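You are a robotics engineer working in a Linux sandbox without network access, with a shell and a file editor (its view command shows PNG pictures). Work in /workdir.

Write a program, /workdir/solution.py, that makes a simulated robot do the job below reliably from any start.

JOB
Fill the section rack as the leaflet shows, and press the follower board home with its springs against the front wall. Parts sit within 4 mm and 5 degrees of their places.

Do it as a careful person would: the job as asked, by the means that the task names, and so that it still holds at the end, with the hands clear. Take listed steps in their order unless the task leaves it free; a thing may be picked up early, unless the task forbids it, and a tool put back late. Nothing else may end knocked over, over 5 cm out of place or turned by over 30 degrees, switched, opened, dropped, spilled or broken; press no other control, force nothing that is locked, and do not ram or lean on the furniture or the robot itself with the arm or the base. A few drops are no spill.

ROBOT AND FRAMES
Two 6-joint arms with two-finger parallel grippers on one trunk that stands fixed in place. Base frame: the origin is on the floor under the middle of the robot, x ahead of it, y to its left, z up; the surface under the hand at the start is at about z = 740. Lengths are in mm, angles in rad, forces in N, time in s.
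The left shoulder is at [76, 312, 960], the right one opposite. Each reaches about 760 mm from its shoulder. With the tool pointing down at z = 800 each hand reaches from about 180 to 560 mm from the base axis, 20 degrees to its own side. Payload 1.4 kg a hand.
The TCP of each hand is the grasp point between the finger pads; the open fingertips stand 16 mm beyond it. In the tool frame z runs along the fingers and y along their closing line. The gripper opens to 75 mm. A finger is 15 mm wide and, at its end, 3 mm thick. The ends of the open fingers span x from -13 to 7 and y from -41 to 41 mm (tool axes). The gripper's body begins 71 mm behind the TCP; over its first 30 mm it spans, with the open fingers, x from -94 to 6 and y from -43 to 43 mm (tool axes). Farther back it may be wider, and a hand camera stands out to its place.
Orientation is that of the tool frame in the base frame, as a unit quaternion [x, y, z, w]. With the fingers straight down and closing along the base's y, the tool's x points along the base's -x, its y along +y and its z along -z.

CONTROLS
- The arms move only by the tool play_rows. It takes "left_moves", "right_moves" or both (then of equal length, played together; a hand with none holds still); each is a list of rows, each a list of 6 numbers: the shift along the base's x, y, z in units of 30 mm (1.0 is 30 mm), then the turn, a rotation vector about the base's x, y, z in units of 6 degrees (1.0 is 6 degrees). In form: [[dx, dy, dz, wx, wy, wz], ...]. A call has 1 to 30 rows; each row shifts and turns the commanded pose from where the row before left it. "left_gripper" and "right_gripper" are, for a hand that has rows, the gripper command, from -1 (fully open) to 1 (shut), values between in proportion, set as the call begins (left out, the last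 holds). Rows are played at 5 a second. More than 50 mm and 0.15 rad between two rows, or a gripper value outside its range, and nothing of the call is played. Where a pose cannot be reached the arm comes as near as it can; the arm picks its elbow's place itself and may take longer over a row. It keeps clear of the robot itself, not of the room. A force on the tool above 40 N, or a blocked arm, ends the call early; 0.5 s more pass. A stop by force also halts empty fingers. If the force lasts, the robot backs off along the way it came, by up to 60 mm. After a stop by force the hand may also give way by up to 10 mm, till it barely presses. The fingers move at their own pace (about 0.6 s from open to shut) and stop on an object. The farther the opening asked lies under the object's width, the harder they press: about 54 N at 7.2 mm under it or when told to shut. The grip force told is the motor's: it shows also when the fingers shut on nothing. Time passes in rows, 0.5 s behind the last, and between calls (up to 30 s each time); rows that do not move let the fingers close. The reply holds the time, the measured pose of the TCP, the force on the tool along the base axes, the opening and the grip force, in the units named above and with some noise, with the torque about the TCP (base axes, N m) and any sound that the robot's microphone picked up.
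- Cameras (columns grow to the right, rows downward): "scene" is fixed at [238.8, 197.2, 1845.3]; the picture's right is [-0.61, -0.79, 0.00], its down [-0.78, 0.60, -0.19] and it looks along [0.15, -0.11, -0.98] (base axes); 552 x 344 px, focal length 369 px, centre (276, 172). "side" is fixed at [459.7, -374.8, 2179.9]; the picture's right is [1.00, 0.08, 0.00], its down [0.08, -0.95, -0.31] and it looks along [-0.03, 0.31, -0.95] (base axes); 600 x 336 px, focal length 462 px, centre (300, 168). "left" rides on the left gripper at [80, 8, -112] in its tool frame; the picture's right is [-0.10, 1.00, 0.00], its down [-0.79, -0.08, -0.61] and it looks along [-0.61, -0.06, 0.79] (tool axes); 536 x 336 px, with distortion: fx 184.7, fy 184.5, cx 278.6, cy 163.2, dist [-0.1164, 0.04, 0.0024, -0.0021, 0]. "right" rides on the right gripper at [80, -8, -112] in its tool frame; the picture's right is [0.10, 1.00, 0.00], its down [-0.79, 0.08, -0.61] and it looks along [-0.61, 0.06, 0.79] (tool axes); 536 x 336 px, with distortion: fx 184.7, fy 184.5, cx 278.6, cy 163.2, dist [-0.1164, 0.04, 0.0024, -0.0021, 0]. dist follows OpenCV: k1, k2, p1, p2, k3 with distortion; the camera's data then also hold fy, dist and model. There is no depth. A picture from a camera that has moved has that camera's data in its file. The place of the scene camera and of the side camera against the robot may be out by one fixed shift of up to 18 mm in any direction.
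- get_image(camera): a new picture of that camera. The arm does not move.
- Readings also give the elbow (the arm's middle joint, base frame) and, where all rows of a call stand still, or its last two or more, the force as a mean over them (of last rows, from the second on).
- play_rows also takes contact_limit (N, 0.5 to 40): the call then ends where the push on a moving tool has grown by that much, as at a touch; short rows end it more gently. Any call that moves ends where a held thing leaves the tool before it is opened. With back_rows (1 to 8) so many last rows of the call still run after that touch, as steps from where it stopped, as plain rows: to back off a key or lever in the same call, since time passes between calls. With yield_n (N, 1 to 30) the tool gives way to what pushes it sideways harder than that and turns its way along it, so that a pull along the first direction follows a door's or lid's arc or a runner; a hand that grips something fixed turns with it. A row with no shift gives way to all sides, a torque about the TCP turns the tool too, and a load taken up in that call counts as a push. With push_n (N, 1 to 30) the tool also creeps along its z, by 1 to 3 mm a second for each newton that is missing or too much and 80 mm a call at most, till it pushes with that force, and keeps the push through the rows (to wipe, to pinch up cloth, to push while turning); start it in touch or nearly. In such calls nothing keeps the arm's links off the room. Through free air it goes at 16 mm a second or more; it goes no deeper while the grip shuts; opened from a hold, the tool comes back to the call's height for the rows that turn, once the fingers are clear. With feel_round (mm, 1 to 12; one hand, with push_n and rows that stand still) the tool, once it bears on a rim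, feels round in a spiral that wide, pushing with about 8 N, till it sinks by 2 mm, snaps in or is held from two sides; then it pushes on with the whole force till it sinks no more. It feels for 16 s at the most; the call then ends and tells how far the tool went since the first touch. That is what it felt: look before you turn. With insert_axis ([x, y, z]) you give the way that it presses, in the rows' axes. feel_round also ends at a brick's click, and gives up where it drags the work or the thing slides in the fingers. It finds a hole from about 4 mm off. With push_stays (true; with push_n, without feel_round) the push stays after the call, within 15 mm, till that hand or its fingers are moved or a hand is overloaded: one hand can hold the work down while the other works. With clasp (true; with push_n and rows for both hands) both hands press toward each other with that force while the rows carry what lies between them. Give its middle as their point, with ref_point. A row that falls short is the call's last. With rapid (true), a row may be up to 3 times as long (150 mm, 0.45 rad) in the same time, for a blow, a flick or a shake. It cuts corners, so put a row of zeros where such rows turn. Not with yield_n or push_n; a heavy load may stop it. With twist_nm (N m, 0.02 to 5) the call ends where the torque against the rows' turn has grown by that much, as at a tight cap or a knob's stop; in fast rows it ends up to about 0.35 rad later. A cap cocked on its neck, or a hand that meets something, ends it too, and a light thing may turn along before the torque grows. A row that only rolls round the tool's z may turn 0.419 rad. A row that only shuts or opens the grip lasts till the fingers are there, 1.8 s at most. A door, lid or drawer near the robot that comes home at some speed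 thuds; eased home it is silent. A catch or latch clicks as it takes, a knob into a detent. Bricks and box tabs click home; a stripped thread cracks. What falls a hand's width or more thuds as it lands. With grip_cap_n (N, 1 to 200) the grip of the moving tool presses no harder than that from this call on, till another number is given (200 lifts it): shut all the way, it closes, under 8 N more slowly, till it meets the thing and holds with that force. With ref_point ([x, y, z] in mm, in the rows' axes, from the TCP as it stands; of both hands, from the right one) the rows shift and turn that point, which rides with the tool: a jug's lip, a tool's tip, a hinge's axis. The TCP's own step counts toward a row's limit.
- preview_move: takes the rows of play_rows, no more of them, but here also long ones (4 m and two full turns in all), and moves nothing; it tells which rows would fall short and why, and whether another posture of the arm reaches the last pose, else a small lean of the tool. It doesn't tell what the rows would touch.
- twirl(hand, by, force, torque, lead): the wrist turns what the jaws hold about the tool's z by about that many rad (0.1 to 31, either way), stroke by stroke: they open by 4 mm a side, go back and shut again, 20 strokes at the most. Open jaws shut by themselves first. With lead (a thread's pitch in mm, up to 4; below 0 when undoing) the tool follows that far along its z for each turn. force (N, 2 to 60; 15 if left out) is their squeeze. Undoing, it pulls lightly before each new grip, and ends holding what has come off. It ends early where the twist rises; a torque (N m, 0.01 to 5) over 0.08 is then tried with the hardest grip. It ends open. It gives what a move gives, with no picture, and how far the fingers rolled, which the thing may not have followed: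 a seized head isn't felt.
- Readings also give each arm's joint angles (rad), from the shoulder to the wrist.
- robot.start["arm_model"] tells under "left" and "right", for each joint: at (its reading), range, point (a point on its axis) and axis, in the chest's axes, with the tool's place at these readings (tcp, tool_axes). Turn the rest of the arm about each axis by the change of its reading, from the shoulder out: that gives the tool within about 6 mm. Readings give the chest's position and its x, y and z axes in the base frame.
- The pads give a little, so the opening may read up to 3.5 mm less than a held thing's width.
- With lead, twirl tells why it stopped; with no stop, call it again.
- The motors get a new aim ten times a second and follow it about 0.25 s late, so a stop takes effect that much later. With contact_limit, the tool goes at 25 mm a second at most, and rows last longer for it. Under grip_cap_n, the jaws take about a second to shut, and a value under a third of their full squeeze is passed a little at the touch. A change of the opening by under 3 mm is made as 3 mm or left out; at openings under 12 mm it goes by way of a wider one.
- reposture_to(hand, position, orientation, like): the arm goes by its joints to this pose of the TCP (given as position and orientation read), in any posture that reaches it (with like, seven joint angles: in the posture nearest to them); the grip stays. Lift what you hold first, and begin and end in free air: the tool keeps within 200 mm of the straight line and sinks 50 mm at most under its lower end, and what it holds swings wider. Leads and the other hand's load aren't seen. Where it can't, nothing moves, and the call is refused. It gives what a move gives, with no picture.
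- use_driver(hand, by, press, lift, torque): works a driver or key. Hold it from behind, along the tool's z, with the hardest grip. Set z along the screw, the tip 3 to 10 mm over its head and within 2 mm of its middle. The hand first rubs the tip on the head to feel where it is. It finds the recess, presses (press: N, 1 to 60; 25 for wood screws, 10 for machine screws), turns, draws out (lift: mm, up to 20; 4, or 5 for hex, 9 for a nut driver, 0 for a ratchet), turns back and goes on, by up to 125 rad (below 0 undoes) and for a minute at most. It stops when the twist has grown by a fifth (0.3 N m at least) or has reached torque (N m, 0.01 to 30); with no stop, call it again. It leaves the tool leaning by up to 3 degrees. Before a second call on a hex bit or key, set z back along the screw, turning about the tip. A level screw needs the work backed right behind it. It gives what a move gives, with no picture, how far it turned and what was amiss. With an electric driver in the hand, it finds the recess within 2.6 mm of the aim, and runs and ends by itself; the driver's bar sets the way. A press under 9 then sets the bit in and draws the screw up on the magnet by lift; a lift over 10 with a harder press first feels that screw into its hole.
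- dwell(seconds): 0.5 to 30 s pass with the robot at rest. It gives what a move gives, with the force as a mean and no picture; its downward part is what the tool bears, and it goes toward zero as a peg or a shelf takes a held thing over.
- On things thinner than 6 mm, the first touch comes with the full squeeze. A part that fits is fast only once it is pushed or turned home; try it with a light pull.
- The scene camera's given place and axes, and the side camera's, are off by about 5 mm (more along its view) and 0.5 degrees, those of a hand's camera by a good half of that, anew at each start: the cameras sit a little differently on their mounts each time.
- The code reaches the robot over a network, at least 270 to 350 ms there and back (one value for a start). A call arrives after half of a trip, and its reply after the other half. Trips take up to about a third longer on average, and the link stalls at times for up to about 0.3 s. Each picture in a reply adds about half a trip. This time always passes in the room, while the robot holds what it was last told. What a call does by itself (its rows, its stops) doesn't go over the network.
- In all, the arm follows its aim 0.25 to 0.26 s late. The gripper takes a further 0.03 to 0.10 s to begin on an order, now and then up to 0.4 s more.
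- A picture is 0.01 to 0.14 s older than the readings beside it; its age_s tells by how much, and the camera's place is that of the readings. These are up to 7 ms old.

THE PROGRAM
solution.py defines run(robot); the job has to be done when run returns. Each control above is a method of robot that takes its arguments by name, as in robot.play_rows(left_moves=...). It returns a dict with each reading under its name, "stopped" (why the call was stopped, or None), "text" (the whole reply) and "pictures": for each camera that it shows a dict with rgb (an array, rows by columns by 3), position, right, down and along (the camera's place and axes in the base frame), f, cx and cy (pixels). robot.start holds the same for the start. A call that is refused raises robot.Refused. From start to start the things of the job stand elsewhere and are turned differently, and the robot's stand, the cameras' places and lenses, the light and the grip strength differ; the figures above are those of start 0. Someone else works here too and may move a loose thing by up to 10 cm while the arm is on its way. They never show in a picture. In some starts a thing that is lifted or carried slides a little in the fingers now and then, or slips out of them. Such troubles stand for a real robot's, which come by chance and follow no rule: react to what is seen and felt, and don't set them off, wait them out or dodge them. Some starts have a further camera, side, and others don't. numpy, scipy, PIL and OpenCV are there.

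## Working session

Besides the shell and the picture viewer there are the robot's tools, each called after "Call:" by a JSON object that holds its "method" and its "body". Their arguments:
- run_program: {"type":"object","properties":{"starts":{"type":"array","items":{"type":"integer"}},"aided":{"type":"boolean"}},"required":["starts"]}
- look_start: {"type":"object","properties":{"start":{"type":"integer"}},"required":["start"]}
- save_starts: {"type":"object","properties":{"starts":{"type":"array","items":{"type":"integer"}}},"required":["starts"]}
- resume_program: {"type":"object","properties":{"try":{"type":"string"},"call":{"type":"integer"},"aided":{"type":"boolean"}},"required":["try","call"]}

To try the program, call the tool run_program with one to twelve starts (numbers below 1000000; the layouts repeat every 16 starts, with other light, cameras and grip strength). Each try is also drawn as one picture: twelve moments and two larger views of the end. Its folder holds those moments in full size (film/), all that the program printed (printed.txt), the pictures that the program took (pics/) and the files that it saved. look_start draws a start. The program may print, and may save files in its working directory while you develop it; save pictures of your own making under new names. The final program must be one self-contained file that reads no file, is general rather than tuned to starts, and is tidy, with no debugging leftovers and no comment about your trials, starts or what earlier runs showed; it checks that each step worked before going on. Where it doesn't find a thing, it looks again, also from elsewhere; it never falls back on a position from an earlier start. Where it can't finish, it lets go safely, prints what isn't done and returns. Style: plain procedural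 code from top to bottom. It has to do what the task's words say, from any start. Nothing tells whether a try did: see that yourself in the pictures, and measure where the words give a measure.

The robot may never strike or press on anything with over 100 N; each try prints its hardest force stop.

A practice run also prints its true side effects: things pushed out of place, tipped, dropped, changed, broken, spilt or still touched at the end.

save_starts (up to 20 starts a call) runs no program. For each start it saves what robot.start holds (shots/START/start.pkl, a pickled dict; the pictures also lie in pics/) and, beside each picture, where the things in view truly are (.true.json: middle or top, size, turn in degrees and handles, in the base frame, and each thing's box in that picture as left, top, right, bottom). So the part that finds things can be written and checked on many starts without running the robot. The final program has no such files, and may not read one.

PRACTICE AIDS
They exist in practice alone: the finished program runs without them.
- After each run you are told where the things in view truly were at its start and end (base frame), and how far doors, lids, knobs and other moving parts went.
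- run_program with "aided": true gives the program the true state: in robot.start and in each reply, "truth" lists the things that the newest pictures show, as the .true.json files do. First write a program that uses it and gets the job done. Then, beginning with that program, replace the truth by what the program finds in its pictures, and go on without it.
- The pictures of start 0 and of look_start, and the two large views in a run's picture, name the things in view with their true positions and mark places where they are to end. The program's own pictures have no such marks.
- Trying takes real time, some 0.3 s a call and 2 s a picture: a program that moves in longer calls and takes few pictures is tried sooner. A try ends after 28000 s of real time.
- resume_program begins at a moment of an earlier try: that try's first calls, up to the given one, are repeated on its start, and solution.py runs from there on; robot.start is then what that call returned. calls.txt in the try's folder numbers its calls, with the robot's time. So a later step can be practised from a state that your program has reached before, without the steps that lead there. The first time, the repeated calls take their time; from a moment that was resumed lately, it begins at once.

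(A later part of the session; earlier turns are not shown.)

```bash
cd /workdir && cat src/40_motion.py src/50_paths.py src/65_handle.py
```

```text
# ---------------------------------------------------------------- moving
# A joint moves only once its command leads it by a friction band. Each move adds that lead, and
# learns from where the joint came to rest.

BAND = np.radians([0.45, 0.75, 0.55, 0.8, 0.7, 0.8])
BAND_PER_LOAD = np.radians([0.8, 0.6, 0.0])
SCATTER = np.radians([0.07, 0.14, 0.17, 0.17, 0.1, 0.1])
JOINT_SETS = [[j for j in range(6) if bits >> j & 1] for bits in range(1, 64)]
TIP_MARKS = np.array([(40, 0, 10), (-40, 0, 10), (0, 0, -30)], float)


def read(W, reply):
    """Take in a reply. The coarse joint readings are sharpened by the fine reading of the tool's place."""
    W['reading'] = reply
    for hand in HANDS:
        q = np.delete(reply[hand + '_joint angles'], 2)
        places = forward(hand, q + np.eye(7, 6, -1) * 1e-4)[:, :3, 3]
        J = (places[1:] - places[0]).T / 1e-4
        W['joints'][hand] = q + J.T @ np.linalg.solve(J @ J.T + 1e4 * np.eye(3), reply[hand + '_position'] - places[0])
        W['opening'][hand] = reply[hand + '_gripper_width']


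def new_world(robot):
    W = {'robot': robot, 'joints': {}, 'opening': {}, 'things': [], 'random': np.random.default_rng(0),
         'cal': {hand: np.zeros(len(ARM_SPREAD)) for hand in HANDS}, 'cov': np.diag(np.tile(ARM_SPREAD, 2) ** 2),
         'lead': {hand: np.zeros((2, 6)) for hand in HANDS}}
    for cal in W['cal'].values():
        cal[SAG], cal[BASE] = np.radians([0.4, -0.1, 0.6]), spread_of(0, 0, 0, 0, -0.5, 0)
    read(W, robot.start)
    W['trimmed_at'] = dict(W['joints'])
    W['command'] = {hand: forward(hand, W['joints'][hand]) for hand in HANDS}
    W['mount'] = {hand: inverse(W['command'][hand]) @ camera_of(robot.start['pictures'][hand]) for hand in HANDS}
    return W


def lead_for(W, hand, q, way):
    """What to add to the command of joints that go up (1), down (-1) or are to rest (0)."""
    band = BAND.copy()
    band[1:4] += BAND_PER_LOAD * np.abs(loads(q))
    down, up = W['lead'][hand]
    return way * band + np.where(way > 0, up, np.where(way < 0, down, (up + down) / 2))


def play(W, hand, commands):
    """Send joint commands as rows."""
    rows, last = [], W['command'][hand]
    for M in forward(hand, np.clip(commands, Q_LOW + 0.004, Q_HIGH - 0.004)):
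        for step in between(last, M, 29.0 if np.linalg.norm(M[:3, 3] - last[:3, 3]) < 49 else 25.0):
            # the robot takes rows to 0.1 mm and 0.0001 rad
            moved = np.round(step[:3, 3] - last[:3, 3], 1)
            turned = np.round(untwist(step @ inverse(last))[3:], 4)
            rows.append(np.r_[moved / 30, np.degrees(turned) / 6].tolist())
            last = pose(twist(np.r_[0, 0, 0, turned])[:3, :3] @ last[:3, :3], last[:3, 3] + moved)
    for first in range(0, len(rows), 30):
        reply = W['robot'].play_rows(**{hand + '_moves': rows[first:first + 30]})
        read(W, reply)
        W['command'][hand] = forward(hand, W['joints'][hand])
        need(not reply['stopped'] and 'out of reach' not in reply['text'], f"the {hand} arm stopped short: {reply['stopped']}")
    W['command'][hand] = last


def follow(W, hand, path, learn=False):
    """Lead the joints along a path of motor angles, one row each."""
    held, way, commands = W['joints'][hand], np.zeros(6), []
    for q in path:
        moving = np.abs(q - held) > 0.0006
        way, held = np.where(moving, np.sign(q - held), way), np.where(moving, q, held)
        commands.append(q + lead_for(W, hand, q, way))
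    goal = path[-1]
    play(W, hand, np.array(commands + [commands[-1]] * 3 + [goal + lead_for(W, hand, goal, np.zeros(6))]))
    if learn:
        missed = np.clip(goal - W['joints'][hand], -0.01, 0.01) * [way < 0, way > 0]
        W['lead'][hand] = np.clip(W['lead'][hand] + 0.6 * missed, -0.02, 0.02)


def go_through(W, hand, tools, step=15.0, learn=False):
    """Take the tool in straight lines through poses."""
    tools = [tool_of(W, hand)] + tools
    path = joints_for(hand, W['cal'][hand], np.concatenate([between(A, B, step) for A, B in zip(tools, tools[1:])]))
    need(slack(path).min() > -0.02, f'a pose is out of the {hand} arm\'s reach')
    follow(W, hand, path, learn)


def misses(M, goal, marks):
    """The ways (mm) that marks on the tool have to go from M to the goal; height counts half."""
    return (apply(goal, marks) - apply(M, marks)) * [1, 1, 0.5]


def error_to(W, hand, goal, marks=TIP_MARKS):
    return np.linalg.norm(misses(tool_of(W, hand), goal, marks), axis=1).max()


def nudge(W, hand, goal, marks):
    """Motor angles that bring the marks near the goal by moving few joints."""
    q, here = W['joints'][hand], tool_of(W, hand)
    miss = misses(here, goal, marks).ravel()
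    J = misses(here, true_tool(hand, W['cal'][hand], q + np.eye(6) * 1e-4), marks).reshape(6, -1).T / 1e-4
    nudges = [(np.inf, q)]
    for joints in JOINT_SETS:
        dq = np.zeros(6)
        dq[joints] = np.linalg.solve(J[:, joints].T @ J[:, joints] + 400 * np.eye(len(joints)), J[:, joints].T @ miss)
        if slack(q + dq) > 0:
            nudges.append((((miss - J @ dq) ** 2).sum() + 0.3 * ((J * SCATTER)[:, joints] ** 2).sum(), q + dq))
    return min(nudges, key=lambda result: result[0])[1]


def settle(W, hand, goal, within, marks=TIP_MARKS):
    """Bring marks on the tool to where they are at the goal. Where it sticks, it hops."""
    for attempt in range(12):
        error = error_to(W, hand, goal, marks)
        if error < within:
            return
        if error > 3.5 and attempt % 4 == 3:
            go_through(W, hand, [shift(z=9) @ tool_of(W, hand), shift(z=9) @ goal, shift(z=3) @ goal], 5)
        elif error > 6:
            go_through(W, hand, [goal], learn=True)
        else:
            follow(W, hand, [nudge(W, hand, goal, marks)], learn=True)
    need(error_to(W, hand, goal, marks) < 5, f'the {hand} hand does not come to its goal')


def set_grip(W, hand, opening):
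    read(W, W['robot'].play_rows(**{hand + '_moves': [[0] * 6] * 5, hand + '_gripper': max(-1.0, 1 - opening / 37.5)}))


def snap(W, hand):
    return make_view(W, hand, W['robot'].get_image(camera=hand)['pictures'][hand])


# ---------------------------------------------------------------- ways through the air

CEILING = TABLE + RACK_HEIGHT
MARGIN = np.radians(2.5)


def carried_points(W, hand):
    thing = held_by(W, hand)
    load = [apply(thing['pose'], thing_points(thing['kind']))] if thing else []
    return np.concatenate([hand_points(W['opening'][hand])] + load)


def joint_steps(a, b, step=0.07):
    n = int(np.abs((b - a) * [1, 1, 0.8, 0.6, 0.6, 0.5]).max() / step) + 1
    return a + (b - a) * np.arange(1, n + 1)[:, None] / n


def raised(W, hand, q, points, height):
    """The same arm with its shoulder raised until all points are above a height."""
    q = q.copy()
    for _ in range(8):
        short = height - apply(true_tool(hand, W['cal'][hand], q), points)[..., 2].min(-1)
        q[..., 1] -= np.maximum(short, 0) / 500
    return q


def way_up(W, hand, start, height):
    """Motor angles that lift the hand's or its load's lowest point straight up, leaning outward where the wrist needs it."""
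    points, M = carried_points(W, hand), start
    low = apply(M, points)
    low = low[low[:, 2] < low[:, 2].min() + 8].mean(0)
    out = np.r_[low[:2] - shoulder(hand)[:2], 0]
    axis = np.cross(out / np.linalg.norm(out), [0, 0, 1])
    path, lean = [joints_for(hand, W['cal'][hand], start)], 0.0
    while apply(M, points)[:, 2].min() < height:
        for lean in np.arange(lean, 40):
            M = shift(*low + [0, 0, 12 * len(path)]) @ turn(*axis * lean) @ shift(*-low) @ start
            q = joints_for(hand, W['cal'][hand], M)
            if slack(q) > min(MARGIN, slack(path[0])):
                break
        else:
            break
        path.append(q)
    return path


def is_in_reach(W, hand, M):
    q = joints_for(hand, W['cal'][hand], M)
    return slack(q) > 0 and body_room(hand, q) > -5


def ceiling_for(W, hand, M):
    """How high things reach on a hand's way to M. The other hand's load counts where the way begins or ends at it."""
    load = held_by(W, other(hand))
    if load and gap(np.array([tool_of(W, hand), M])[:, :3, 3], load['kind'], pose_of(W, load)) < 60:
        return max(CEILING, pose_of(W, load)[2, 3] + HEIGHT[load['kind']])
    return CEILING


def travel(W, hand, M, floor=TABLE):
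    """Take the hand, with what it holds, over everything on the table and down to M, but not below a floor."""
    need(is_in_reach(W, hand, M), f'a pose is out of the {hand} arm\'s reach')
    points, ceiling = carried_points(W, hand), ceiling_for(W, hand, M)
    goal = raised(W, hand, joints_for(hand, W['cal'][hand], M), points, floor)
    path = way_up(W, hand, tool_of(W, hand), ceiling + 12)[1:]
    start = path[-1] if path else W['joints'][hand]
    over = raised(W, hand, np.r_[[start], joint_steps(start, goal)], points, ceiling + 32)
    path += list(joint_steps(start, over[0], 0.04)) + list(over) + [over[-1]] + list(joint_steps(over[-1], goal, 0.025))
    follow(W, hand, np.array(path))


def aim(W, hand, eye, target):
    """The tool's pose that has its camera at the eye and the target in the free part of the picture."""
    d = np.subtract(target, eye)
    M = turn(z=np.degrees(np.arctan2(d[1], d[0]))) @ turn(y=20 - np.degrees(np.arctan2(np.hypot(d[0], d[1]), -d[2]))) @ DOWN
    return shift(*(eye - apply(M, [W['mount'][hand][:3, 3]])[0])) @ M


def park(W, hand):
    s = SIDE[hand]
    travel(W, hand, aim(W, hand, (220, 380 * s, 1100), (420, 400 * s, 800)), CEILING + 32)


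def watch(W, hand, busy):
    """Take the idle hand to where its camera shows the rack from the side, clear of the other hand's poses."""
    middle = apply(rack_of(W)['pose'], [(0, 0, 130)])[0]
    room = cKDTree(apply(np.array(busy), carried_points(W, other(hand))).reshape(-1, 3))
    for aside in (220, 260, 300, 350, 400, 460) * (hand in free_hands(W)):
        goal = aim(W, hand, (max(middle[0] - 200, 190), middle[1] + aside * SIDE[hand], 1060), middle)
        if is_in_reach(W, hand, goal) and room.query(apply(goal, hand_points(75)))[0].min() > 90:
            if error_to(W, hand, goal) > 20:
                travel(W, hand, goal)
                set_grip(W, hand, 75)
            return
    park(W, hand)


# ---------------------------------------------------------------- looking and holding

PINCH = shift(z=8)
# How a thing may have slid and swung between the fingers, the small slides first.
SLIDES = np.array([PINCH @ shift(x, 0, z) @ turn(y=angle) @ inverse(PINCH)
                   for x, z, angle in product(sorted(range(-36, 37, 3), key=abs), range(-9, 16, 3), np.arange(-21, 22, 1.5))])


def refit(W, views, wanted, wide=False, slide=np.eye(4)):
    """The merit and the estimate that views give if the wanted things have moved a little, or widely, or slid."""
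    trial = fork(W)
    rack, things = rack_of(trial), []
    moved_to(trial, rack, rack['pose'], (4 if wide else 1) * spread_of(1, 1, 0, 0, 0, 0.3))
    for thing, copy in zip(W['things'], trial['things']):
        if thing in wanted and thing['hand']:
            # boards stay square to the pads
            give = {'section': 1, 'follower': 0.5, 'separator': 0.1}[thing['kind']]
            copy['pose'] = slide @ copy['pose']
            unsettle(trial, [copy], PINCH, (3 if wide else 1) * spread_of(1, 0.2 * give, 1, 0.7 * give, 1, 0.4 * give))
        elif thing in wanted and copy is not rack and (thing['kind'] == 'section' or thing not in placed(W)):
            unsettle(trial, [copy], copy['pose'], (4 if wide else 1) * spread_of(2.5, 2.5, 0, 0, 0, 1.5))
        # separators in their stand are too easily taken for one another
        if thing in wanted or thing['kind'] != 'separator' or thing not in loose(W):
            things.append(copy)
    return update(trial, views, things, 14 if wide else len(views)), trial


def estimate(W, views, wanted, thorough):
    """Of the small, the wide and the sliding moves of the wanted things, take that which fits the views best."""
    score, first = refit(W, views, wanted)
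    results = [(score + 10, first)]
    copies = [(thing, copy) for thing, copy in zip(W['things'], first['things']) if thing in wanted]
    for thing, copy in copies:
        if thing['hand'] and (len(views) > 1 or thing['kind'] == 'section'):
            slides = SLIDES if thorough or not is_seen(copy, 0.6) else SLIDES[:len(SLIDES) // 5]
            for slide in slides[likeliest(first, views, thing['kind'], tool_of(first, thing['hand']) @ slides @ thing['pose'])]:
                if apart(thing['kind'], slide @ thing['pose'], copy['pose']) > 2.5:
                    results.append(refit(W, views, wanted, slide=slide))
    if not all(is_seen(copy, 0.62) for _, copy in copies):
        results.append(refit(W, views, wanted, wide=True))
    adopt(W, max(results, key=lambda result: result[0])[1])


def look(W, hands, *wanted, thorough=False):
    """Take pictures into the estimate; they must show the wanted things."""
    estimate(W, [snap(W, hand) for hand in hands], wanted, thorough)
    for thing in wanted:
        need(is_seen(thing, 0.58 if thing['kind'] == 'rack' else 0.47), f"the {thing['kind']} is not where it should be")


def is_gripping(W, hand, width):
    return max(0.45, width - 6) < W['opening'][hand] < width + 2.5


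def grab(W, way):
    """Find the thing from close by and shut the fingers on it."""
    hand, thing, grasp = way['hand'], way['thing'], way['grasp']
    travel(W, hand, pose_of(W, thing) @ grasp @ shift(z=-40), CEILING - 30 * (grasp[2, 2] > -0.7))
    set_grip(W, hand, way['width'] + way['spare'])
    look(W, HANDS if thing['hand'] else [hand], thing)
    settle(W, hand, pose_of(W, thing) @ grasp @ shift(z=-25), 3)
    settle(W, hand, pose_of(W, thing) @ grasp, 1.3)
    set_grip(W, hand, 0)
    need(is_gripping(W, hand, way['width']), f"the fingers have missed the {thing['kind']}")


def note_grip(W, way):
    """The fingers centre a thing and turn it square to them, but a section can rock on its thin rail."""
    hand, thing, rail = way['hand'], way['thing'], way['width'] > 30
    off = untwist(inverse(tool_of(W, hand)) @ pose_of(W, thing) @ way['grasp'] @ PINCH) - untwist(PINCH)
    thing.update(hand=hand, width=way['width'])
    put_at(W, thing, PINCH @ twist(off * [1, 0, 1, rail, 1, 0]) @ inverse(way['grasp'] @ PINCH),
           spread_of(1.5, 0.5, 1.5, 2 if rail else 0.25, 1.5, 0.3), PINCH)


def lift(W, way):
    """Lift the grabbed thing a little and see how it lies in the hand."""
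    hand, thing = way['hand'], way['thing']
    thing['home'] = way['goal'] if 'lie' in way else thing['pose']
    note_grip(W, way)
    go_through(W, hand, [shift(z=25) @ tool_of(W, hand)])
    need(is_gripping(W, hand, way['width']), f"the {thing['kind']} has slipped out")
    look(W, [hand], thing)


def let_go(W, hand, opening, M, spread):
    """Open the fingers and note that the held thing stands at about M."""
    thing = held_by(W, hand)
    follow(W, hand, [W['joints'][hand]])
    set_grip(W, hand, opening)
    thing['hand'] = None
    put_at(W, thing, M, spread)


def back_off(W, hand):
    go_through(W, hand, [tool_of(W, hand) @ shift(z=-40)])


def marks_of(thing):
    """Marks on the tool by which a held thing is steered: the ends of its foot and a point above."""
    x = HALF[thing['kind']][0]
    return apply(thing['pose'], [(x, 0, 0), (-x, 0, 0), (0, 0, 40)])


def way_down(W, thing, spot):
    return way_up(W, thing['hand'], shift(z=12) @ spot @ inverse(thing['pose']), CEILING + 12)[::-1]


def set_down(W, thing, spot):
    """Stand the held thing on a spot of the table."""
    hand = thing['hand']
    travel(W, hand, true_tool(hand, W['cal'][hand], way_down(W, thing, spot)[0]))
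    look(W, HANDS, thing, thorough=True)
    follow(W, hand, way_down(W, thing, spot), learn=True)
    look(W, HANDS, thing)
    settle(W, hand, shift(z=8) @ spot @ inverse(thing['pose']), 1.5, marks_of(thing))
    follow(W, hand, [nodded(W, hand, W['joints'][hand], mm) for mm in (3, 6, 9, 12, 14)])
    let_go(W, hand, thing['width'] + 16, upright(pose_of(W, thing), spot[2, 3]), standing(thing['kind'], 2, 1))
    back_off(W, hand)
    look(W, [hand], thing)


def make_room(W, way, goal):
    """Take the idle hand out of the way that the other will go, to a thing and on to its goal."""
    at, to = way['thing']['pose'] @ way['grasp'], goal @ way['grasp']
    ends = [tool_of(W, way['hand']), shift(z=40) @ at, at, shift(z=140) @ at, shift(z=40) @ to, to]
    watch(W, other(way['hand']), ends[:1] + [M for A, B in zip(ends, ends[1:]) for M in between(A, B, 40)])


def drag(W, way):
    """Slide the rack over the table to its goal."""
    hand, rack = way['hand'], way['thing']
    make_room(W, way, way['goal'])
    grab(W, way)
    hold = inverse(rack['pose']) @ tool_of(W, hand)
    go_through(W, hand, [shift(z=2) @ M @ hold for M in (rack['pose'], way['goal'])] + [way['goal'] @ hold], 6)
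    follow(W, hand, [W['joints'][hand]])
    set_grip(W, hand, way['width'] + 18)
    moved_to(W, rack, upright(tool_of(W, hand) @ inverse(hold), TABLE), standing('rack', 3, 2))
    back_off(W, hand)
    look(W, [hand], rack)


def move(W, way):
    """Stand a part on another spot of the table; a fallen section is turned upright on the way."""
    thing, lie = way['thing'], way.get('lie', np.eye(4))
    as_found = dict(way, grasp=lie @ way['grasp'])
    make_room(W, as_found, shift(z=140) @ way['goal'] @ inverse(lie))
    grab(W, as_found)
    thing.update(kind=thing['kind'].split()[-1], pose=thing['pose'] @ lie)
    lift(W, way)
    set_down(W, thing, way['goal'])


def hand_over(W, way):
    """Hold a board up in the air and let the other hand take it."""
    taker, thing = way['hand'], way['thing']
    giver = other(taker)
    park(W, taker)
    travel(W, giver, way['goal'] @ inverse(thing['pose']))
    need(is_gripping(W, giver, way['width']), f"the {thing['kind']} has slipped out")
    look(W, [giver], thing, thorough=True)
    grab(W, way)
    note_grip(W, way)
    set_grip(W, giver, way['width'] + 18)
    back_off(W, giver)
    park(W, giver)
    need(is_gripping(W, taker, way['width']), f"the {thing['kind']} has slipped out")
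    look(W, [taker], thing)


def nodded(W, hand, q, mm):
    """Motor angles with the shoulder alone lowered so that the tool sinks by so much."""
    reach = np.linalg.norm((forward(hand, q)[:3, 3] - shoulder(hand))[:2]) - 20
    return q + [0, mm / reach, 0, 0, 0, 0]
```

```bash
cd /workdir && cat src/60_plan.py
```

```text
# ---------------------------------------------------------------- places and grasps

SEAT = {'section': RACK_FLOOR, 'separator': 16.0, 'follower': RACK_FLOOR}
SEPARATOR_TOP = SEAT['separator'] + HEIGHT['separator']
ROWS = (SLOTS[0] + 25.7, SLOTS[1] + 25.7, SLOTS[2] + 25.7, SLOTS[2] - 25.4)
COLUMNS = (-54.3, 54.3)
# The leaflet's order; the places of one step may be filled in any order.
STEPS = ([('separator', [shift(0, y, SEAT['separator'])]) for y in SLOTS]
         + [('section', [shift(x, y, SEAT['section']) for x in COLUMNS]) for y in ROWS]
         + [('follower', [shift(0, -97.5, SEAT['follower'])])])
TIP = {'section': 4.0, 'separator': 4.0, 'follower': 2.5}


def pinch(x, y, z, heading, lean, tilt=0, depth=0):
    """The tool in a thing's frame, with its fingertips so deep past a point. It leans about its closing line."""
    return shift(x, y, z) @ turn(z=heading) @ turn(x=tilt) @ turn(y=lean) @ DOWN @ shift(z=depth - 16)


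def grasp_set(width, grasps):
    poses, costs = zip(*grasps)
    return {'width': width, 'poses': np.array(poses), 'costs': np.array(costs, float)}


def top_grasps(kind, width, depth, aside, tilts, span):
    """Grasps across a part's top edge that keep the fingers within a span of its middle."""
    grasps = []
    for heading, lean, tilt, along in product((0, 180), range(-35, 36, 5), tilts, (0, -0.5, 0.5, -1, 1)):
        M = pinch(along * aside, 0, HEIGHT[kind] - 1.5, heading, lean, tilt, depth + width / 2 * abs(np.sin(np.radians(tilt))))
        points = apply(M, hand_points(width))
        if np.abs(points[points[:, 2] < HEIGHT[kind], 0]).max() < span:
            grasps.append((M, (lean / 25) ** 2 + (tilt / 9) ** 2 + 0.7 * along ** 2))
    return grasp_set(width, grasps)


def wall_grasps():
    """Grasps on a side wall of a section, slanting down into either face, with the inner finger clear of rails and comb."""
    grasps, lying = [], shift(z=TABLE)
    for x, s, lean in product((-52.5, 52.5), (1, -1), range(36, 73, 6)):
        M = pinch(x, -13, 52, 90 * s, -lean * s)
        if clearance(apply(lying @ LIES['lying section'][0] @ M, hand_points(21)), [('lying section', lying)]) > 3:
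            grasps += [(turn(z=face) @ M, 3 + ((lean - 50) / 20) ** 2) for face in (0, 180)]
    return grasp_set(3.0, grasps)


# The two frames of a fallen section in which either rail is its top.
LIES = {'lying section': [turn(z=angle) @ shift(0, -54, 24) @ turn(x=-90) for angle in (0, 180)],
        'tipped section': [turn(z=angle) @ shift(-54, 0, 54) @ turn(y=90) for angle in (0, 180)]}
TOPS = {'section': top_grasps('section', 2 * NOTCH, 8, 15, (0, -5, 5, -10, 10, -18, 18), 36),
        'separator': top_grasps('separator', 2.0, 20, 50, (0,), 110),
        'follower': top_grasps('follower', 10.0, 12, 25, (0,), 55)}
WALLS = wall_grasps()
SHOULDERS = grasp_set(48.0, [(turn(z=end) @ pinch(52.5, 0, 95, 90 - 90 * s, lean * s, 0, 12), 2 + ((lean - 45) / 20) ** 2)
                             for end, s, lean in product((0, 180), (1, -1), range(25, 66, 10))])
ENDS = grasp_set(10.0, [(turn(z=end) @ pinch(x, 0, HEIGHT['follower'] - 1.5, 90 - 90 * s, lean * s, 0, 15), (x / 50) ** 2)
                        for end, s, x, lean in product((0, 180), (1, -1), (90, 96), (45, 55))])
RIMS = grasp_set(11.5, [(turn(z=side) @ pinch(0, -out, RACK_HEIGHT, heading, lean, 0, 18), (lean / 20) ** 2)
                        for (side, out), heading, lean in product(((0, 119.5), (90, 115), (180, 119.5), (270, 115)), (0, 180), (0, -15, 15))])


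def posed(kind, place, x, y, height, tip_x=0.0, tip_y=0.0):
    """A pose beside a place in the rack, tipped about the rack's axes, with its lowest corner at a height."""
    M = turn(x=tip_x) @ turn(y=tip_y)
    low = apply(M, foot_points(kind))[:, 2].min()
    return shift(place[0, 3] + x, place[1, 3] + y, height - low) @ M @ pose(place[:3, :3])


def low_end(rack, hand, place):
    """The sign of the rack's x at the end that goes in first: the one at a side wall, or else the nearer one."""
    return np.sign(place[0, 3] or apply(inverse(rack), [shoulder(hand)])[0, 0])


def arrival(rack, hand, kind, place):
    return posed(kind, place, 0, 0, RACK_HEIGHT + 20, 0, TIP[kind] * low_end(rack, hand, place))


def open_places(W, places):
    return [M for M in places if not any(np.allclose(M[:3, 3], t['place'][:3, 3]) for t in placed(W))]


# ---------------------------------------------------------------- choosing what to do
# A way is a thing, a hand, a grasp and a goal, with a cost that grows as the arm loses its sureness.

def strain(W, hand, tools, bent):
    """The cost of being near a joint's end or the body, or of an elbow bent by less than so many degrees, at the worst pose."""
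    q = joints_for(hand, W['cal'][hand], np.array(tools))
    spare, elbow, room = np.degrees(slack(q).min(0)), np.degrees(q[..., 2].min(0)), body_room(hand, q).min(0)
    cost = 0.6 * np.maximum(0, 9 - spare) + (np.maximum(0, bent - elbow) / 8) ** 2 + 0.2 * np.maximum(0, 20 - room)
    return np.where((spare > 2.5) & (room > 2), cost, np.inf)


def picking(W, hand, tools):
    return strain(W, hand, [tools, tools @ shift(z=-40), shift(z=25) @ tools], 48)


def placing(W, rack, hand, kind, place, grasps):
    poses = [place, arrival(rack, hand, kind, place), posed(kind, place, 0, 0, SEPARATOR_TOP)]
    poses += [posed(kind, place, 0, 0, SEPARATOR_TOP, 8)] * (kind == 'section')
    return strain(W, hand, [rack @ M @ grasps for M in poses], 62)


def spins(kind, places):
    return [place @ turn(z=angle) for place in places for angle in ((0,) if kind == 'follower' else (0, 180))]


def solids_but(W, thing):
    return [(t['kind'], t['pose']) for t in W['things'] if t is not thing and not t['hand']]


def best_of(costs, count):
    return [k for k in np.argsort(costs)[:count] if np.isfinite(costs[k])]


def has_room(W, way, M):
    """Whether the open hand can come down to its grasp on the thing at M, and leave it again."""
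    at = M @ way['grasp']
    tools = np.array([at, at @ shift(z=-20), at @ shift(z=-40), shift(z=30) @ at @ shift(z=-40)])
    return clearance(apply(tools, hand_points(way['width'] + way['spare'])), solids_but(W, way['thing'])).min() > way['spare'] / 3 - 4


def ways_with(thing, hand, grasps, costs, count, spare=18, **more):
    """The cheapest ways to take a thing with one of a set of grasps, with the fingers opened so much wider than it."""
    return [dict(more, cost=costs[k], thing=thing, hand=hand, grasp=grasps['poses'][k], width=grasps['width'], spare=spare)
            for k in best_of(costs, count)]


def cheapest(ways):
    return sorted(ways, key=lambda way: way['cost'])


def picks(W, thing):
    """Ways to take a loose part that have room."""
    kind, ways = thing['kind'], []
    sets = [TOPS[kind]] * int(thing['pose'][2, 2] > 0.9)
    if kind == 'section':
        sets.append(SHOULDERS if abs(thing['pose'][2, 0]) > 0.7 else WALLS)
    for hand, grasps in product(free_hands(W), sets):
        costs = grasps['costs'] + picking(W, hand, thing['pose'] @ grasps['poses'])
        roomy = ways_with(thing, hand, grasps, costs, 24) + ways_with(thing, hand, grasps, costs + 3, 24, 10)
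        ways += list(islice((way for way in roomy if has_room(W, way, thing['pose'])), 8))
    return ways


def release_height(W, thing, place, grasp, opening):
    """The lowest height in the rack at which the fingers have room to let go of a part, or None."""
    heights = np.arange(place[2, 3], 30)
    tools = np.array([rack_of(W)['pose'] @ posed(thing['kind'], place, 0, 0, height) @ grasp for height in heights])
    fits = clearance(apply(tools, hand_points(opening)), solids_but(W, thing)) > 1
    return heights[fits.argmax()] if fits.any() else None


def ways_in(W, rack, things, places, count):
    """The cheapest ways to bring one of the things to one of the places."""
    kind, ways = things[0]['kind'], []
    grasps = TOPS[kind]
    for hand in HANDS:
        taking = [grasps['costs'] + picking(W, hand, thing['pose'] @ grasps['poses']) for thing in things]
        for place in spins(kind, places):
            put = placing(W, rack, hand, kind, place, grasps['poses'])
            for thing, pick in zip(things, taking):
                ways += ways_with(thing, hand, grasps, pick + put, count, goal=place)
    return cheapest(ways)


def best_way_in(W, things, places):
    for way in ways_in(W, rack_of(W)['pose'], things, places, 12):
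        if (has_room(W, way, way['thing']['pose'])
                and release_height(W, way['thing'], way['goal'], way['grasp'], way['width'] + 4) is not None):
            return way
    return None


def best_place(W, thing, places):
    """The (cost, place) that suits the hold on a thing best."""
    rack, kind, hold = rack_of(W)['pose'], thing['kind'], inverse(thing['pose'])
    return min(((placing(W, rack, thing['hand'], kind, M, hold), M) for M in spins(kind, places)), key=lambda pair: pair[0])


def easiest_hold(W, rack, kind, places, hands=HANDS):
    """The (cost, hand, grasp) that suits one of the places best, wherever the part may come from."""
    grasps = TOPS[kind]
    holds = [(grasps['costs'] + placing(W, rack, hand, kind, place, grasps['poses']), hand) for hand in hands for place in places]
    costs, hand = min(holds, key=lambda hold: hold[0].min())
    return costs.min(), hand, grasps['poses'][costs.argmin()]


def free_spots(W, thing, keep_out):
    """Poses on the known part of the table where a thing stands well clear of everything else."""
    low, high = W['table']
    spots = np.array([shift(*p) for p in grid(low[0], high[0], low[1], high[1], TABLE, TABLE)])
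    spots = (spots[:, None] @ about(2, np.radians(yaw_of(thing['pose']) + np.arange(0, 360, 15)))).reshape(-1, 4, 4)
    feet = apply(spots, foot_points(thing['kind']))
    borne = apply(spots, foot_points(thing['kind']) * [0.6, 1, 1])[..., :2]
    free = ((borne > low) & (borne < high)).all((1, 2))
    for kind, M in solids_but(W, thing) + W['stands'] + keep_out:
        free[free] = gap(feet[free], kind, M) > 18
    return spots[free]


def best_move(W, things, keep_out, next_hold=None):
    """The cheapest way to stand one of the things on a free spot, from which a hand can take it with a next grasp."""
    ways = []
    for thing in things:
        spots = free_spots(W, thing, keep_out)
        toll = np.linalg.norm(spots[:, :3, 3] - thing['pose'][:3, 3], axis=1) / 150
        toll += (3 - (spots * thing['pose'])[:, :3, :3].sum((1, 2))) / 2
        if next_hold:
            toll = toll + 2 * picking(W, next_hold[0], spots @ next_hold[1])
        spots, toll = spots[best_of(toll, 1500)], toll[best_of(toll, 1500)]
        for way in picks(W, thing):
            costs = way['cost'] + toll + picking(W, way['hand'], spots @ way['grasp'])
            ways += [dict(way, cost=costs[n], goal=spots[n]) for n in best_of(costs, 40)]
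    return next((way for way in cheapest(ways) if has_room(W, dict(way, spare=18), way['goal'])), None)


def best_righting(W):
    """The cheapest way to stand a fallen section up on a free spot."""
    ways = []
    for thing, lie in [(thing, lie) for kind in LIES for thing in loose(W, kind) for lie in LIES[kind]]:
        trial = fork(W)
        section = trial['things'][W['things'].index(thing)]
        section.update(kind='section', pose=thing['pose'] @ lie)
        way = best_move(trial, [section], [])
        ways += [dict(way, thing=thing, lie=lie)] if way else []
    return min(ways, key=lambda way: way['cost'], default=None)


def best_takeover(W, thing, giver, hold, places):
    """The cheapest way for the other hand to take a board, at a spot in the air, that the giver has in a hold."""
    hand, kind, grasps, ways = other(giver), thing['kind'], TOPS[thing['kind']], []
    spots = np.array([shift(*p) for p in grid(240, 440, -160, 160, CEILING + 15, CEILING + 15)])
    spots = (spots[:, None] @ about(2, np.radians(range(0, 360, 15)))).reshape(-1, 4, 4)
    giving, points = picking(W, giver, spots @ hold), hand_points(grasps['width'] + 18)
    room = cKDTree(apply(hold, points)).query(apply(grasps['poses'], points))[0].min(1)
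    for place in spins(kind, places):
        costs = grasps['costs'] + placing(W, rack_of(W)['pose'], hand, kind, place, grasps['poses'])
        for way in ways_with(thing, hand, grasps, np.where(room > 35, costs + 100 / (room + 1), np.inf), 6):
            toll = giving + picking(W, hand, spots @ way['grasp'])
            ways += [dict(way, cost=way['cost'] + toll[n], goal=spots[n]) for n in best_of(toll, 1)]
    return min(ways, key=lambda way: way['cost'], default=None)


def best_offer(W, thing, places):
    """The cheapest way to take the follower by an end, so that the other hand can take it over."""
    ways = []
    for hand in HANDS:
        for way in ways_with(thing, hand, ENDS, ENDS['costs'] + picking(W, hand, thing['pose'] @ ENDS['poses']), 24):
            taking = has_room(W, way, thing['pose']) and best_takeover(W, thing, hand, way['grasp'], places)
            ways += [dict(way, cost=way['cost'] + taking['cost'], goal=taking['goal'])] if taking else []
    return min(ways, key=lambda way: way['cost'], default=None)


def best_regrasp(W, thing):
    """The cheapest way to take a part that is in the rack by its top again."""
    grasps, ways = TOPS[thing['kind']], []
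    for hand in HANDS:
        costs = grasps['costs'] + sum(picking(W, hand, M @ grasps['poses']) for M in (thing['pose'], rack_of(W)['pose'] @ thing['place']))
        ways += ways_with(thing, hand, grasps, costs, 20, 10) + ways_with(thing, hand, grasps, costs + 10, 20, 6)
    return next((way for way in cheapest(ways) if has_room(W, way, thing['pose'])), None)


def in_the_way(W, goal):
    """The ground that the rack sweeps on its way to a goal, and the loose things that it would hit or shut in."""
    swept, trial, blockers = [('rack', M) for M in between(rack_of(W)['pose'], goal, 20)], fork(W), []
    rack_of(trial)['pose'] = goal
    for thing, copy in zip(loose(W), loose(trial)):
        gaps = [gap(apply(thing['pose'], foot_points(thing['kind'])), *solid) for solid in swept]
        if min(gaps) < 7 or (gaps[-1] < 40 and not any(way['cost'] < 8 for way in picks(trial, copy)) and picks(W, thing)):
            blockers.append(thing)
    return swept, blockers


def rack_cost(W, rack):
    """What it costs to fill the open places with the rack at a pose."""
    costs = []
    for kind, places in STEPS:
        things = loose(W, kind)
        for place in open_places(W, places) if things else []:
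            left, right = (min(easiest_hold(W, rack, kind, [place], [hand])[0], 20) for hand in HANDS)
            if kind == 'section':
                costs.append(0.9 * min(left, right) + 0.1 * max(left, right))
            else:
                ways = ways_in(W, rack, things, [place], 1)
                costs.append(ways[0]['cost'] if ways else min(left, right) + (5 if kind == 'follower' else 30))
    return max(costs, default=0) + 0.1 * sum(costs)


def best_rack_move(W):
    """The way to drag the rack that pays best, or None if it may stay. Sections may be in that way."""
    rack, grasps = rack_of(W), RIMS
    best, least = None, rack_cost(W, rack['pose']) - 1
    for dx, dy in product(range(0, -161, -20), range(-60, 61, 20)):
        goal = shift(dx, dy) @ rack['pose']
        cost = np.hypot(dx, dy) / 35
        if cost < least and apply(goal, foot_points('rack'))[:, 0].min() > max(W['table'][0][0] - 30, 215):
            cost += rack_cost(W, goal)
            blockers = in_the_way(W, goal)[1] if cost < least else []
            cost += sum(1.5 if t['kind'] == 'section' else np.inf for t in blockers)
            if cost < least:
                best, least = goal, cost
    ways = []
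    for hand in free_hands(W) if best is not None else []:
        costs = grasps['costs'] + sum(picking(W, hand, M @ grasps['poses']) for M in (rack['pose'], best))
        # a pull from the front keeps the rack straight
        costs += (rack['pose'] @ grasps['poses'])[:, 0, 3] / 50
        ways += ways_with(rack, hand, grasps, costs, 10, goal=best)
    return next((way for way in cheapest(ways) if has_room(W, way, rack['pose'])), None)
```

```bash
cd /workdir && cat src/70_insert.py src/80_job.py
```

```text
# ---------------------------------------------------------------- putting parts into the rack

def tool_for(W, thing, M):
    """The tool's pose that has its held thing at M in the rack's frame."""
    return rack_of(W)['pose'] @ M @ inverse(thing['pose'])


def in_rack(W, thing):
    return inverse(rack_of(W)['pose']) @ pose_of(W, thing)


def foot_heights(W, thing):
    return apply(in_rack(W, thing), foot_points(thing['kind']))[:, 2]


def lead(W, thing, *poses, step=2.5):
    """Lead a held thing through poses in the rack's frame."""
    go_through(W, thing['hand'], [tool_for(W, thing, M) for M in poses], step)


def line_up(W, thing, M, above, within):
    """Look and correct until the shoulder alone can bring the held thing down to M."""
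    hand = thing['hand']
    for _ in range(3):
        q = joints_for(hand, W['cal'][hand], tool_for(W, thing, M))
        goal = true_tool(hand, W['cal'][hand], nodded(W, hand, q, -above))
        need(slack(q) > 0, f"the {thing['kind']} cannot be brought to its place as it is held")
        error = error_to(W, hand, goal, marks_of(thing))
        settle(W, hand, goal, within, marks_of(thing))
        if error < 5:
            break
        look(W, HANDS, rack_of(W), thing)


def dip(W, thing, height):
    """Sink the held thing's lowest corner to a height in the rack. One joint alone keeps its line best."""
    hand, way = thing['hand'], foot_heights(W, thing).min() - height
    follow(W, hand, [nodded(W, hand, W['joints'][hand], way * k / 4) for k in range(1, 5)])


def seen_heights(W, thing):
    look(W, HANDS, rack_of(W), thing)
    return foot_heights(W, thing)


def enter_separator(W, thing, place, stray):
    """One corner goes into its slot first, then the other. Returns whether both are in."""
    s, rim = low_end(rack_of(W)['pose'], thing['hand'], place), RACK_HEIGHT
    line_up(W, thing, posed('separator', place, -0.9 * s, stray, rim - 0.5, 0, 4 * s), 4.5, 0.8)
    dip(W, thing, rim - 10)
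    if seen_heights(W, thing).min() > rim - 2.5:
        return False
    line_up(W, thing, posed('separator', place, 0.1 * s, stray, rim - 10.4, 0, 2.5 * s), 4.5, 0.8)
    dip(W, thing, rim - 20)
    if seen_heights(W, thing).max() < rim - 2.5:
        return True
    # the second corner bears on the rim, and is rubbed about until it drops
    M, pivot = shift(3 * s, 0, -6) @ in_rack(W, thing), shift(113 * s, place[1, 3])
    lead(W, thing, *[pivot @ turn(z=angle) @ inverse(pivot) @ M for angle in (0, 1.2, -1.2, 0)], step=1.5)
    return seen_heights(W, thing).max() < rim - 2.5


def enter_rim(W, thing, place, y):
    """One end goes in first and feels for the side wall, then the other end follows. Returns whether both are in."""
    kind, s, rim = thing['kind'], low_end(rack_of(W)['pose'], thing['hand'], place), RACK_HEIGHT
    line_up(W, thing, posed(kind, place, -3 * s, y, rim, 0, TIP[kind] * s), 5, 1.3)
    dip(W, thing, rim - 6)
    lead(W, thing, posed(kind, place, 2 * s, y, rim - 7, 0, TIP[kind] * s), posed(kind, place, 1.5 * s, y, rim - 10))
    return seen_heights(W, thing).max() < rim - 4


def enter_section(W, thing, place, stray):
    """Below the rim, the front edge drops behind its separator and pushes it on. Returns whether it is in its cell."""
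    s, top, front = np.sign(place[0, 3]), SEPARATOR_TOP, place[1, 3] < SLOTS[2]
    if not enter_rim(W, thing, place, (-5 if front else -1.5) + stray):
        return False
    if front:
        steps = [(-5, top - 8), (1.5, top - 16)]
    else:
        steps = [(4.5 + stray, top + 2, 8), (4 + stray, top - 7, 8), (-4.5, top - 8, 8), (-4, top - 13, 3), (-1.5, top - 18)]
    lead(W, thing, *[posed('section', place, s, *step) for step in steps])
    return seen_heights(W, thing).max() < top - 5


def enter_follower(W, thing, place, stray):
    return enter_rim(W, thing, place, stray - 3)


PLAY = {'separator': spread_of(0.5, 0.4, 4, 0.2, 0.7, 0.1), 'section': spread_of(1.5, 1, 4, 0.7, 0.5, 0.5),
        'follower': spread_of(0.8, 1, 4, 0.7, 0.7, 0.3)}
ENTER = {'separator': enter_separator, 'section': enter_section, 'follower': enter_follower}


def release(W, thing):
    """Lower a part that is in its cell as far as the fingers have room, and let it go."""
    hand, kind, place = thing['hand'], thing['kind'], thing['place']
    heights = {opening: release_height(W, thing, place, inverse(thing['pose']), opening) or 30
               for opening in thing['width'] + np.array([4, 7, 10])}
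    opening = min(heights, key=lambda opening: heights[opening] - 0.6 * opening)
    height, first = heights[opening], min(92, foot_heights(W, thing).min() - 5)
    # a section is kept against its side wall, to leave room for its neighbour
    x = 1.5 * np.sign(place[0, 3])
    lead(W, thing, posed(kind, place, x, 0, first), posed(kind, place, x, 0, height + 8), step=8)
    lead(W, thing, posed(kind, place, x, 0, height - 4 * (height == place[2, 3])))
    let_go(W, hand, opening, rack_of(W)['pose'] @ place, PLAY[kind])
    # rising in the plane of the fingers, they don't hook the part
    M = tool_of(W, hand)
    go_through(W, hand, [shift(*way * ([0, 0, 1] - M[2, 1] * M[:3, 1])) @ M for way in (15, 45)], 4)


def insert(W, thing, place):
    """Bring the held part into its cell of the rack and let it go."""
    hand, kind = thing['hand'], thing['kind']
    above = tool_for(W, thing, arrival(rack_of(W)['pose'], hand, kind, place))
    travel(W, hand, above)
    watch(W, other(hand), list(between(above, tool_for(W, thing, place), 40)) + [above])
    look(W, HANDS, rack_of(W), thing, thorough=True)
    for stray in (0, 0, -0.7, 0.7, -1.2, 1.2):
        if ENTER[kind](W, thing, place, stray):
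            thing['place'] = place
            release(W, thing)
            return
        lead(W, thing, shift(z=RACK_HEIGHT + 6 - foot_heights(W, thing).min()) @ in_rack(W, thing), step=5)
    raise Trouble(f'the {kind} does not go in')


def offset_of(W, thing):
    """The way from a part's place to its middle, along the rack's axes."""
    middle = [(0, 0, HEIGHT[thing['kind']] / 2)]
    return (apply(in_rack(W, thing), middle) - apply(thing['place'], middle))[0]


def is_seated(W, thing):
    """Whether a part is near enough to its place in the directions in which it is free."""
    x, y, z = offset_of(W, thing)
    return max(-x * np.sign(thing['place'][0, 3]), -y, z - 0.5) < 3.3 and max(abs(x), y, -z) < 5


def press(W, thing, beyond):
    """Press on the middle of a board's top edge with the shut fingers, aiming so far beyond its seat."""
    rack, top = rack_of(W)['pose'], HEIGHT[thing['kind']]
    pushes = np.array([pinch(0, 0, top, heading, lean) @ shift(x=-2) for heading in (0, 180) for lean in range(-25, 26, 5)])
    down = shift(z=thing['place'][2, 3] - in_rack(W, thing)[2, 3] - beyond)
    costs = {hand: 10 * (1 + pushes[:, 2, 2]) + picking(W, hand, thing['pose'] @ pushes) for hand in HANDS}
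    hand = min(HANDS, key=lambda hand: costs[hand].min() + np.linalg.norm(tool_of(W, hand)[:3, 3] - rack[:3, 3]) / 50)
    at = thing['pose'] @ pushes[costs[hand].argmin()]
    watch(W, other(hand), [tool_of(W, hand), shift(z=40) @ at, at])
    travel(W, hand, shift(z=25) @ at)
    set_grip(W, hand, 0)
    look(W, HANDS, rack_of(W), thing)
    at = thing['pose'] @ pushes[costs[hand].argmin()]
    settle(W, hand, shift(z=6) @ at, 1.2)
    go_through(W, hand, [at, down @ at], 3)
    go_through(W, hand, [shift(z=45) @ at], 6)
    unsettle(W, [thing], thing['pose'], spread_of(1, 1, 6, 0.5, 1, 0.3))


def newest_row(W):
    """The parts of the last step that has been begun; the follower counts with the row that it presses on."""
    rows = [[t for t in placed(W) if t['place'][1, 3] == places[0][1, 3]] for _, places in STEPS]
    return rows[-2] + rows[-1] if rows[-1] else [row for row in rows if row][-1]


def seat_parts(W):
    """See that the newest parts stand at their places, and put them right where they don't. The follower is pressed home."""
    parts = newest_row(W)
    for attempt in range(4):
        look(W, HANDS, rack_of(W), *parts)
        part = next((t for t in parts if not is_seated(W, t) or (t['kind'] == 'follower' and not attempt)), None)
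        if part is None:
            return
        need(attempt < 3, f"a {part['kind']} does not sit at its place")
        if part['kind'] == 'follower':
            press(W, part, (10, 25, 45)[attempt])
        else:
            way = best_regrasp(W, part)
            need(way, f"a {part['kind']} is off its place and cannot be taken again")
            make_room(W, way, part['pose'])
            grab(W, way)
            lift(W, way)
            release(W, part)


# ---------------------------------------------------------------- the job

# The left camera's places and what it looks at; the right one's are their mirror images.
LOOKOUTS = (((220, 380, 1100), (420, 400, 800)), ((170, 300, 1090), (290, 150, 790)), ((230, 200, 1110), (430, 20, 830)),
            ((330, 280, 1060), (450, 20, 830)), ((330, 480, 1060), (460, 280, 800)), ((230, 520, 1070), (430, 500, 800)),
            ((340, 170, 1050), (560, 220, 800)), ((300, 240, 1060), (450, 430, 790)), ((210, 150, 1070), (310, 330, 790)))


def survey(W, stray):
    """Views of the whole table by the free hands, from places that stray from the lookouts by up to so much."""
    views = []
    for hand in free_hands(W):
        set_grip(W, hand, 75)
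        for lookout in LOOKOUTS:
            eye, target = (np.array(lookout) + W['random'].uniform(-stray, stray, (2, 3)) * [1, 1, 0]) * [1, SIDE[hand], 1]
            if is_in_reach(W, hand, aim(W, hand, eye, target)):
                travel(W, hand, aim(W, hand, eye, target), CEILING + 32)
                views.append(snap(W, hand))
        park(W, hand)
    return views


def note_table(W):
    """The stands stay where the boards were found, and the table reaches at least as far as things stand on it."""
    W['stands'] = [('stand', t['pose']) for t in loose(W) if t['kind'] != 'section']
    feet = np.concatenate([apply(M, foot_points(kind))[:, :2] for kind, M in solids_but(W, None) + W['stands']])
    W['table'] = feet.min(0), np.minimum(feet.max(0), (rack_of(W)['pose'][0, 3] + 90, np.inf))


def take_stock(W):
    """Find the rack and, if both hands are free, the loose parts."""
    views = []
    for stray in (0, 30, 45):
        views += survey(W, stray)
        found = find_rack_again(W, views) if W['things'] else find_rack(W, views)
        if found and (len(free_hands(W)) < 2 or find_parts(W, views)):
            break
    need(found, 'the rack is not to be found')
    if 'table' not in W:
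        note_table(W)


def bring_rack_near(W):
    """Drag the rack to where the arms are sure of its far places; sections in its way are moved aside first."""
    for _ in range(6):
        way = best_rack_move(W)
        if way is None:
            return
        swept, blockers = in_the_way(W, way['goal'])
        if blockers:
            aside = best_move(W, blockers, swept)
            need(aside, 'there is no room to bring the rack nearer')
            move(W, aside)
        else:
            drag(W, way)


def pick_up(W, kind, places):
    """Pick up a part for one of the places. A section that can't be held well for them is first stood elsewhere."""
    rack = rack_of(W)['pose']
    if kind == 'section' and not loose(W, kind):
        way = best_righting(W)
        need(way, 'a section is missing or cannot be stood up')
        move(W, way)
    things = loose(W, kind)
    need(things, f'a {kind} is missing')
    least, hand, grasp = easiest_hold(W, rack, kind, places)
    way = best_way_in(W, things, places)
    for _ in range(3 * (kind == 'section')):
        if way and way['cost'] < least + 5:
            break
        aside = best_move(W, things, [], (hand, grasp))
        if not aside and not way:
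            aside = best_move(W, things, [], (other(hand), grasp))
        if aside:
            move(W, aside)
            way = best_way_in(W, things, places)
    if way:
        goal = rack @ arrival(rack, way['hand'], kind, way['goal'])
    else:
        way = best_offer(W, things[0], places) if kind == 'follower' else None
        need(way, f'no {kind} can be brought to its place')
        goal = way['goal']
    make_room(W, way, goal)
    grab(W, way)
    lift(W, way)


def fetch(W, kind, places):
    """Get a part into a hand that can bring it to one of the places. Returns the part and its place."""
    if len(free_hands(W)) == 2:
        pick_up(W, kind, places)
    thing = next(t for t in W['things'] if t['hand'])
    if kind != 'section' and best_place(W, thing, places)[0] == np.inf:
        way = best_takeover(W, thing, thing['hand'], inverse(thing['pose']), places)
        if way:
            hand_over(W, way)
    return thing, best_place(W, thing, places)[1]


def fill_rack(W):
    if placed(W) and len(free_hands(W)) == 2:
        for hand in HANDS:
            watch(W, hand, [tool_of(W, other(hand))])
        seat_parts(W)
    for kind, places in STEPS:
        while open_places(W, places):
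            insert(W, *fetch(W, kind, open_places(W, places)))
            seat_parts(W)


def clear_hands(W):
    """Let go of all but a part that is still safely carried, and draw the hands back."""
    for hand in HANDS:
        thing = held_by(W, hand)
        if thing and thing['place'] is not None:
            let_go(W, hand, thing['width'] + 5, rack_of(W)['pose'] @ thing['place'], PLAY[thing['kind']])
        elif thing and not is_gripping(W, hand, thing['width']):
            forget(W, [thing])
        elif not thing and W['reading'][hand + '_grasp_force'] > 5:
            set_grip(W, hand, W['opening'][hand] + 8)
        M = tool_of(W, hand)
        if hand in free_hands(W) and M[2, 3] < ceiling_for(W, hand, M) + 20 and is_in_reach(W, hand, M @ shift(z=-40)):
            back_off(W, hand)
    for hand in sorted(HANDS, key=lambda hand: -SIDE[hand] * tool_of(W, hand)[1, 3]):
        park(W, hand)


def put_back(W, kinds):
    for thing in [t for t in W['things'] if t['hand'] and t['kind'] in kinds]:
        set_down(W, thing, thing['home'])


def put_back_by_touch(W):
    """Lower what is still held until it bears on something, at the spot that it came from, and let it go."""
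    for hand in set(HANDS) - set(free_hands(W)):
        thing = held_by(W, hand)
        travel(W, hand, true_tool(hand, W['cal'][hand], way_down(W, thing, thing['home'])[0]))
        read(W, W['robot'].play_rows(**{hand + '_moves': [[0, 0, -0.2, 0, 0, 0]] * 25}, contact_limit=15))
        W['command'][hand] = forward(hand, W['joints'][hand])
        let_go(W, hand, 75, thing['home'], standing(thing['kind'], 10, 5))


def work(W):
    """Returns whether the job is done. It is given up when several fresh looks in a row bring it no further."""
    progress = []
    while progress.count(len(placed(W))) < 4:
        progress.append(len(placed(W)))
        try:
            clear_hands(W)
            take_stock(W)
            put_back(W, ['section'])
            bring_rack_near(W)
            fill_rack(W)
            return True
        except (Trouble, W['robot'].Refused) as trouble:
            print(f'Taking a fresh look, since {trouble}.')
    return False


def run(robot):
    W = new_world(robot)
    done = work(W)
    for attempt in range(4):
        try:
            if attempt > 1:
                put_back_by_touch(W)
            clear_hands(W)
            put_back(W, COUNT)
            clear_hands(W)
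            break
        except (Trouble, robot.Refused) as trouble:
            print(f'The hands are not clear yet, since {trouble}.')
    if not done:
        missing = [kind for kind, places in STEPS for _ in open_places(W, places)]
        print('Not done:', f"still to go in: {', '.join(missing)}." if missing else 'the follower is not pressed home.')
```

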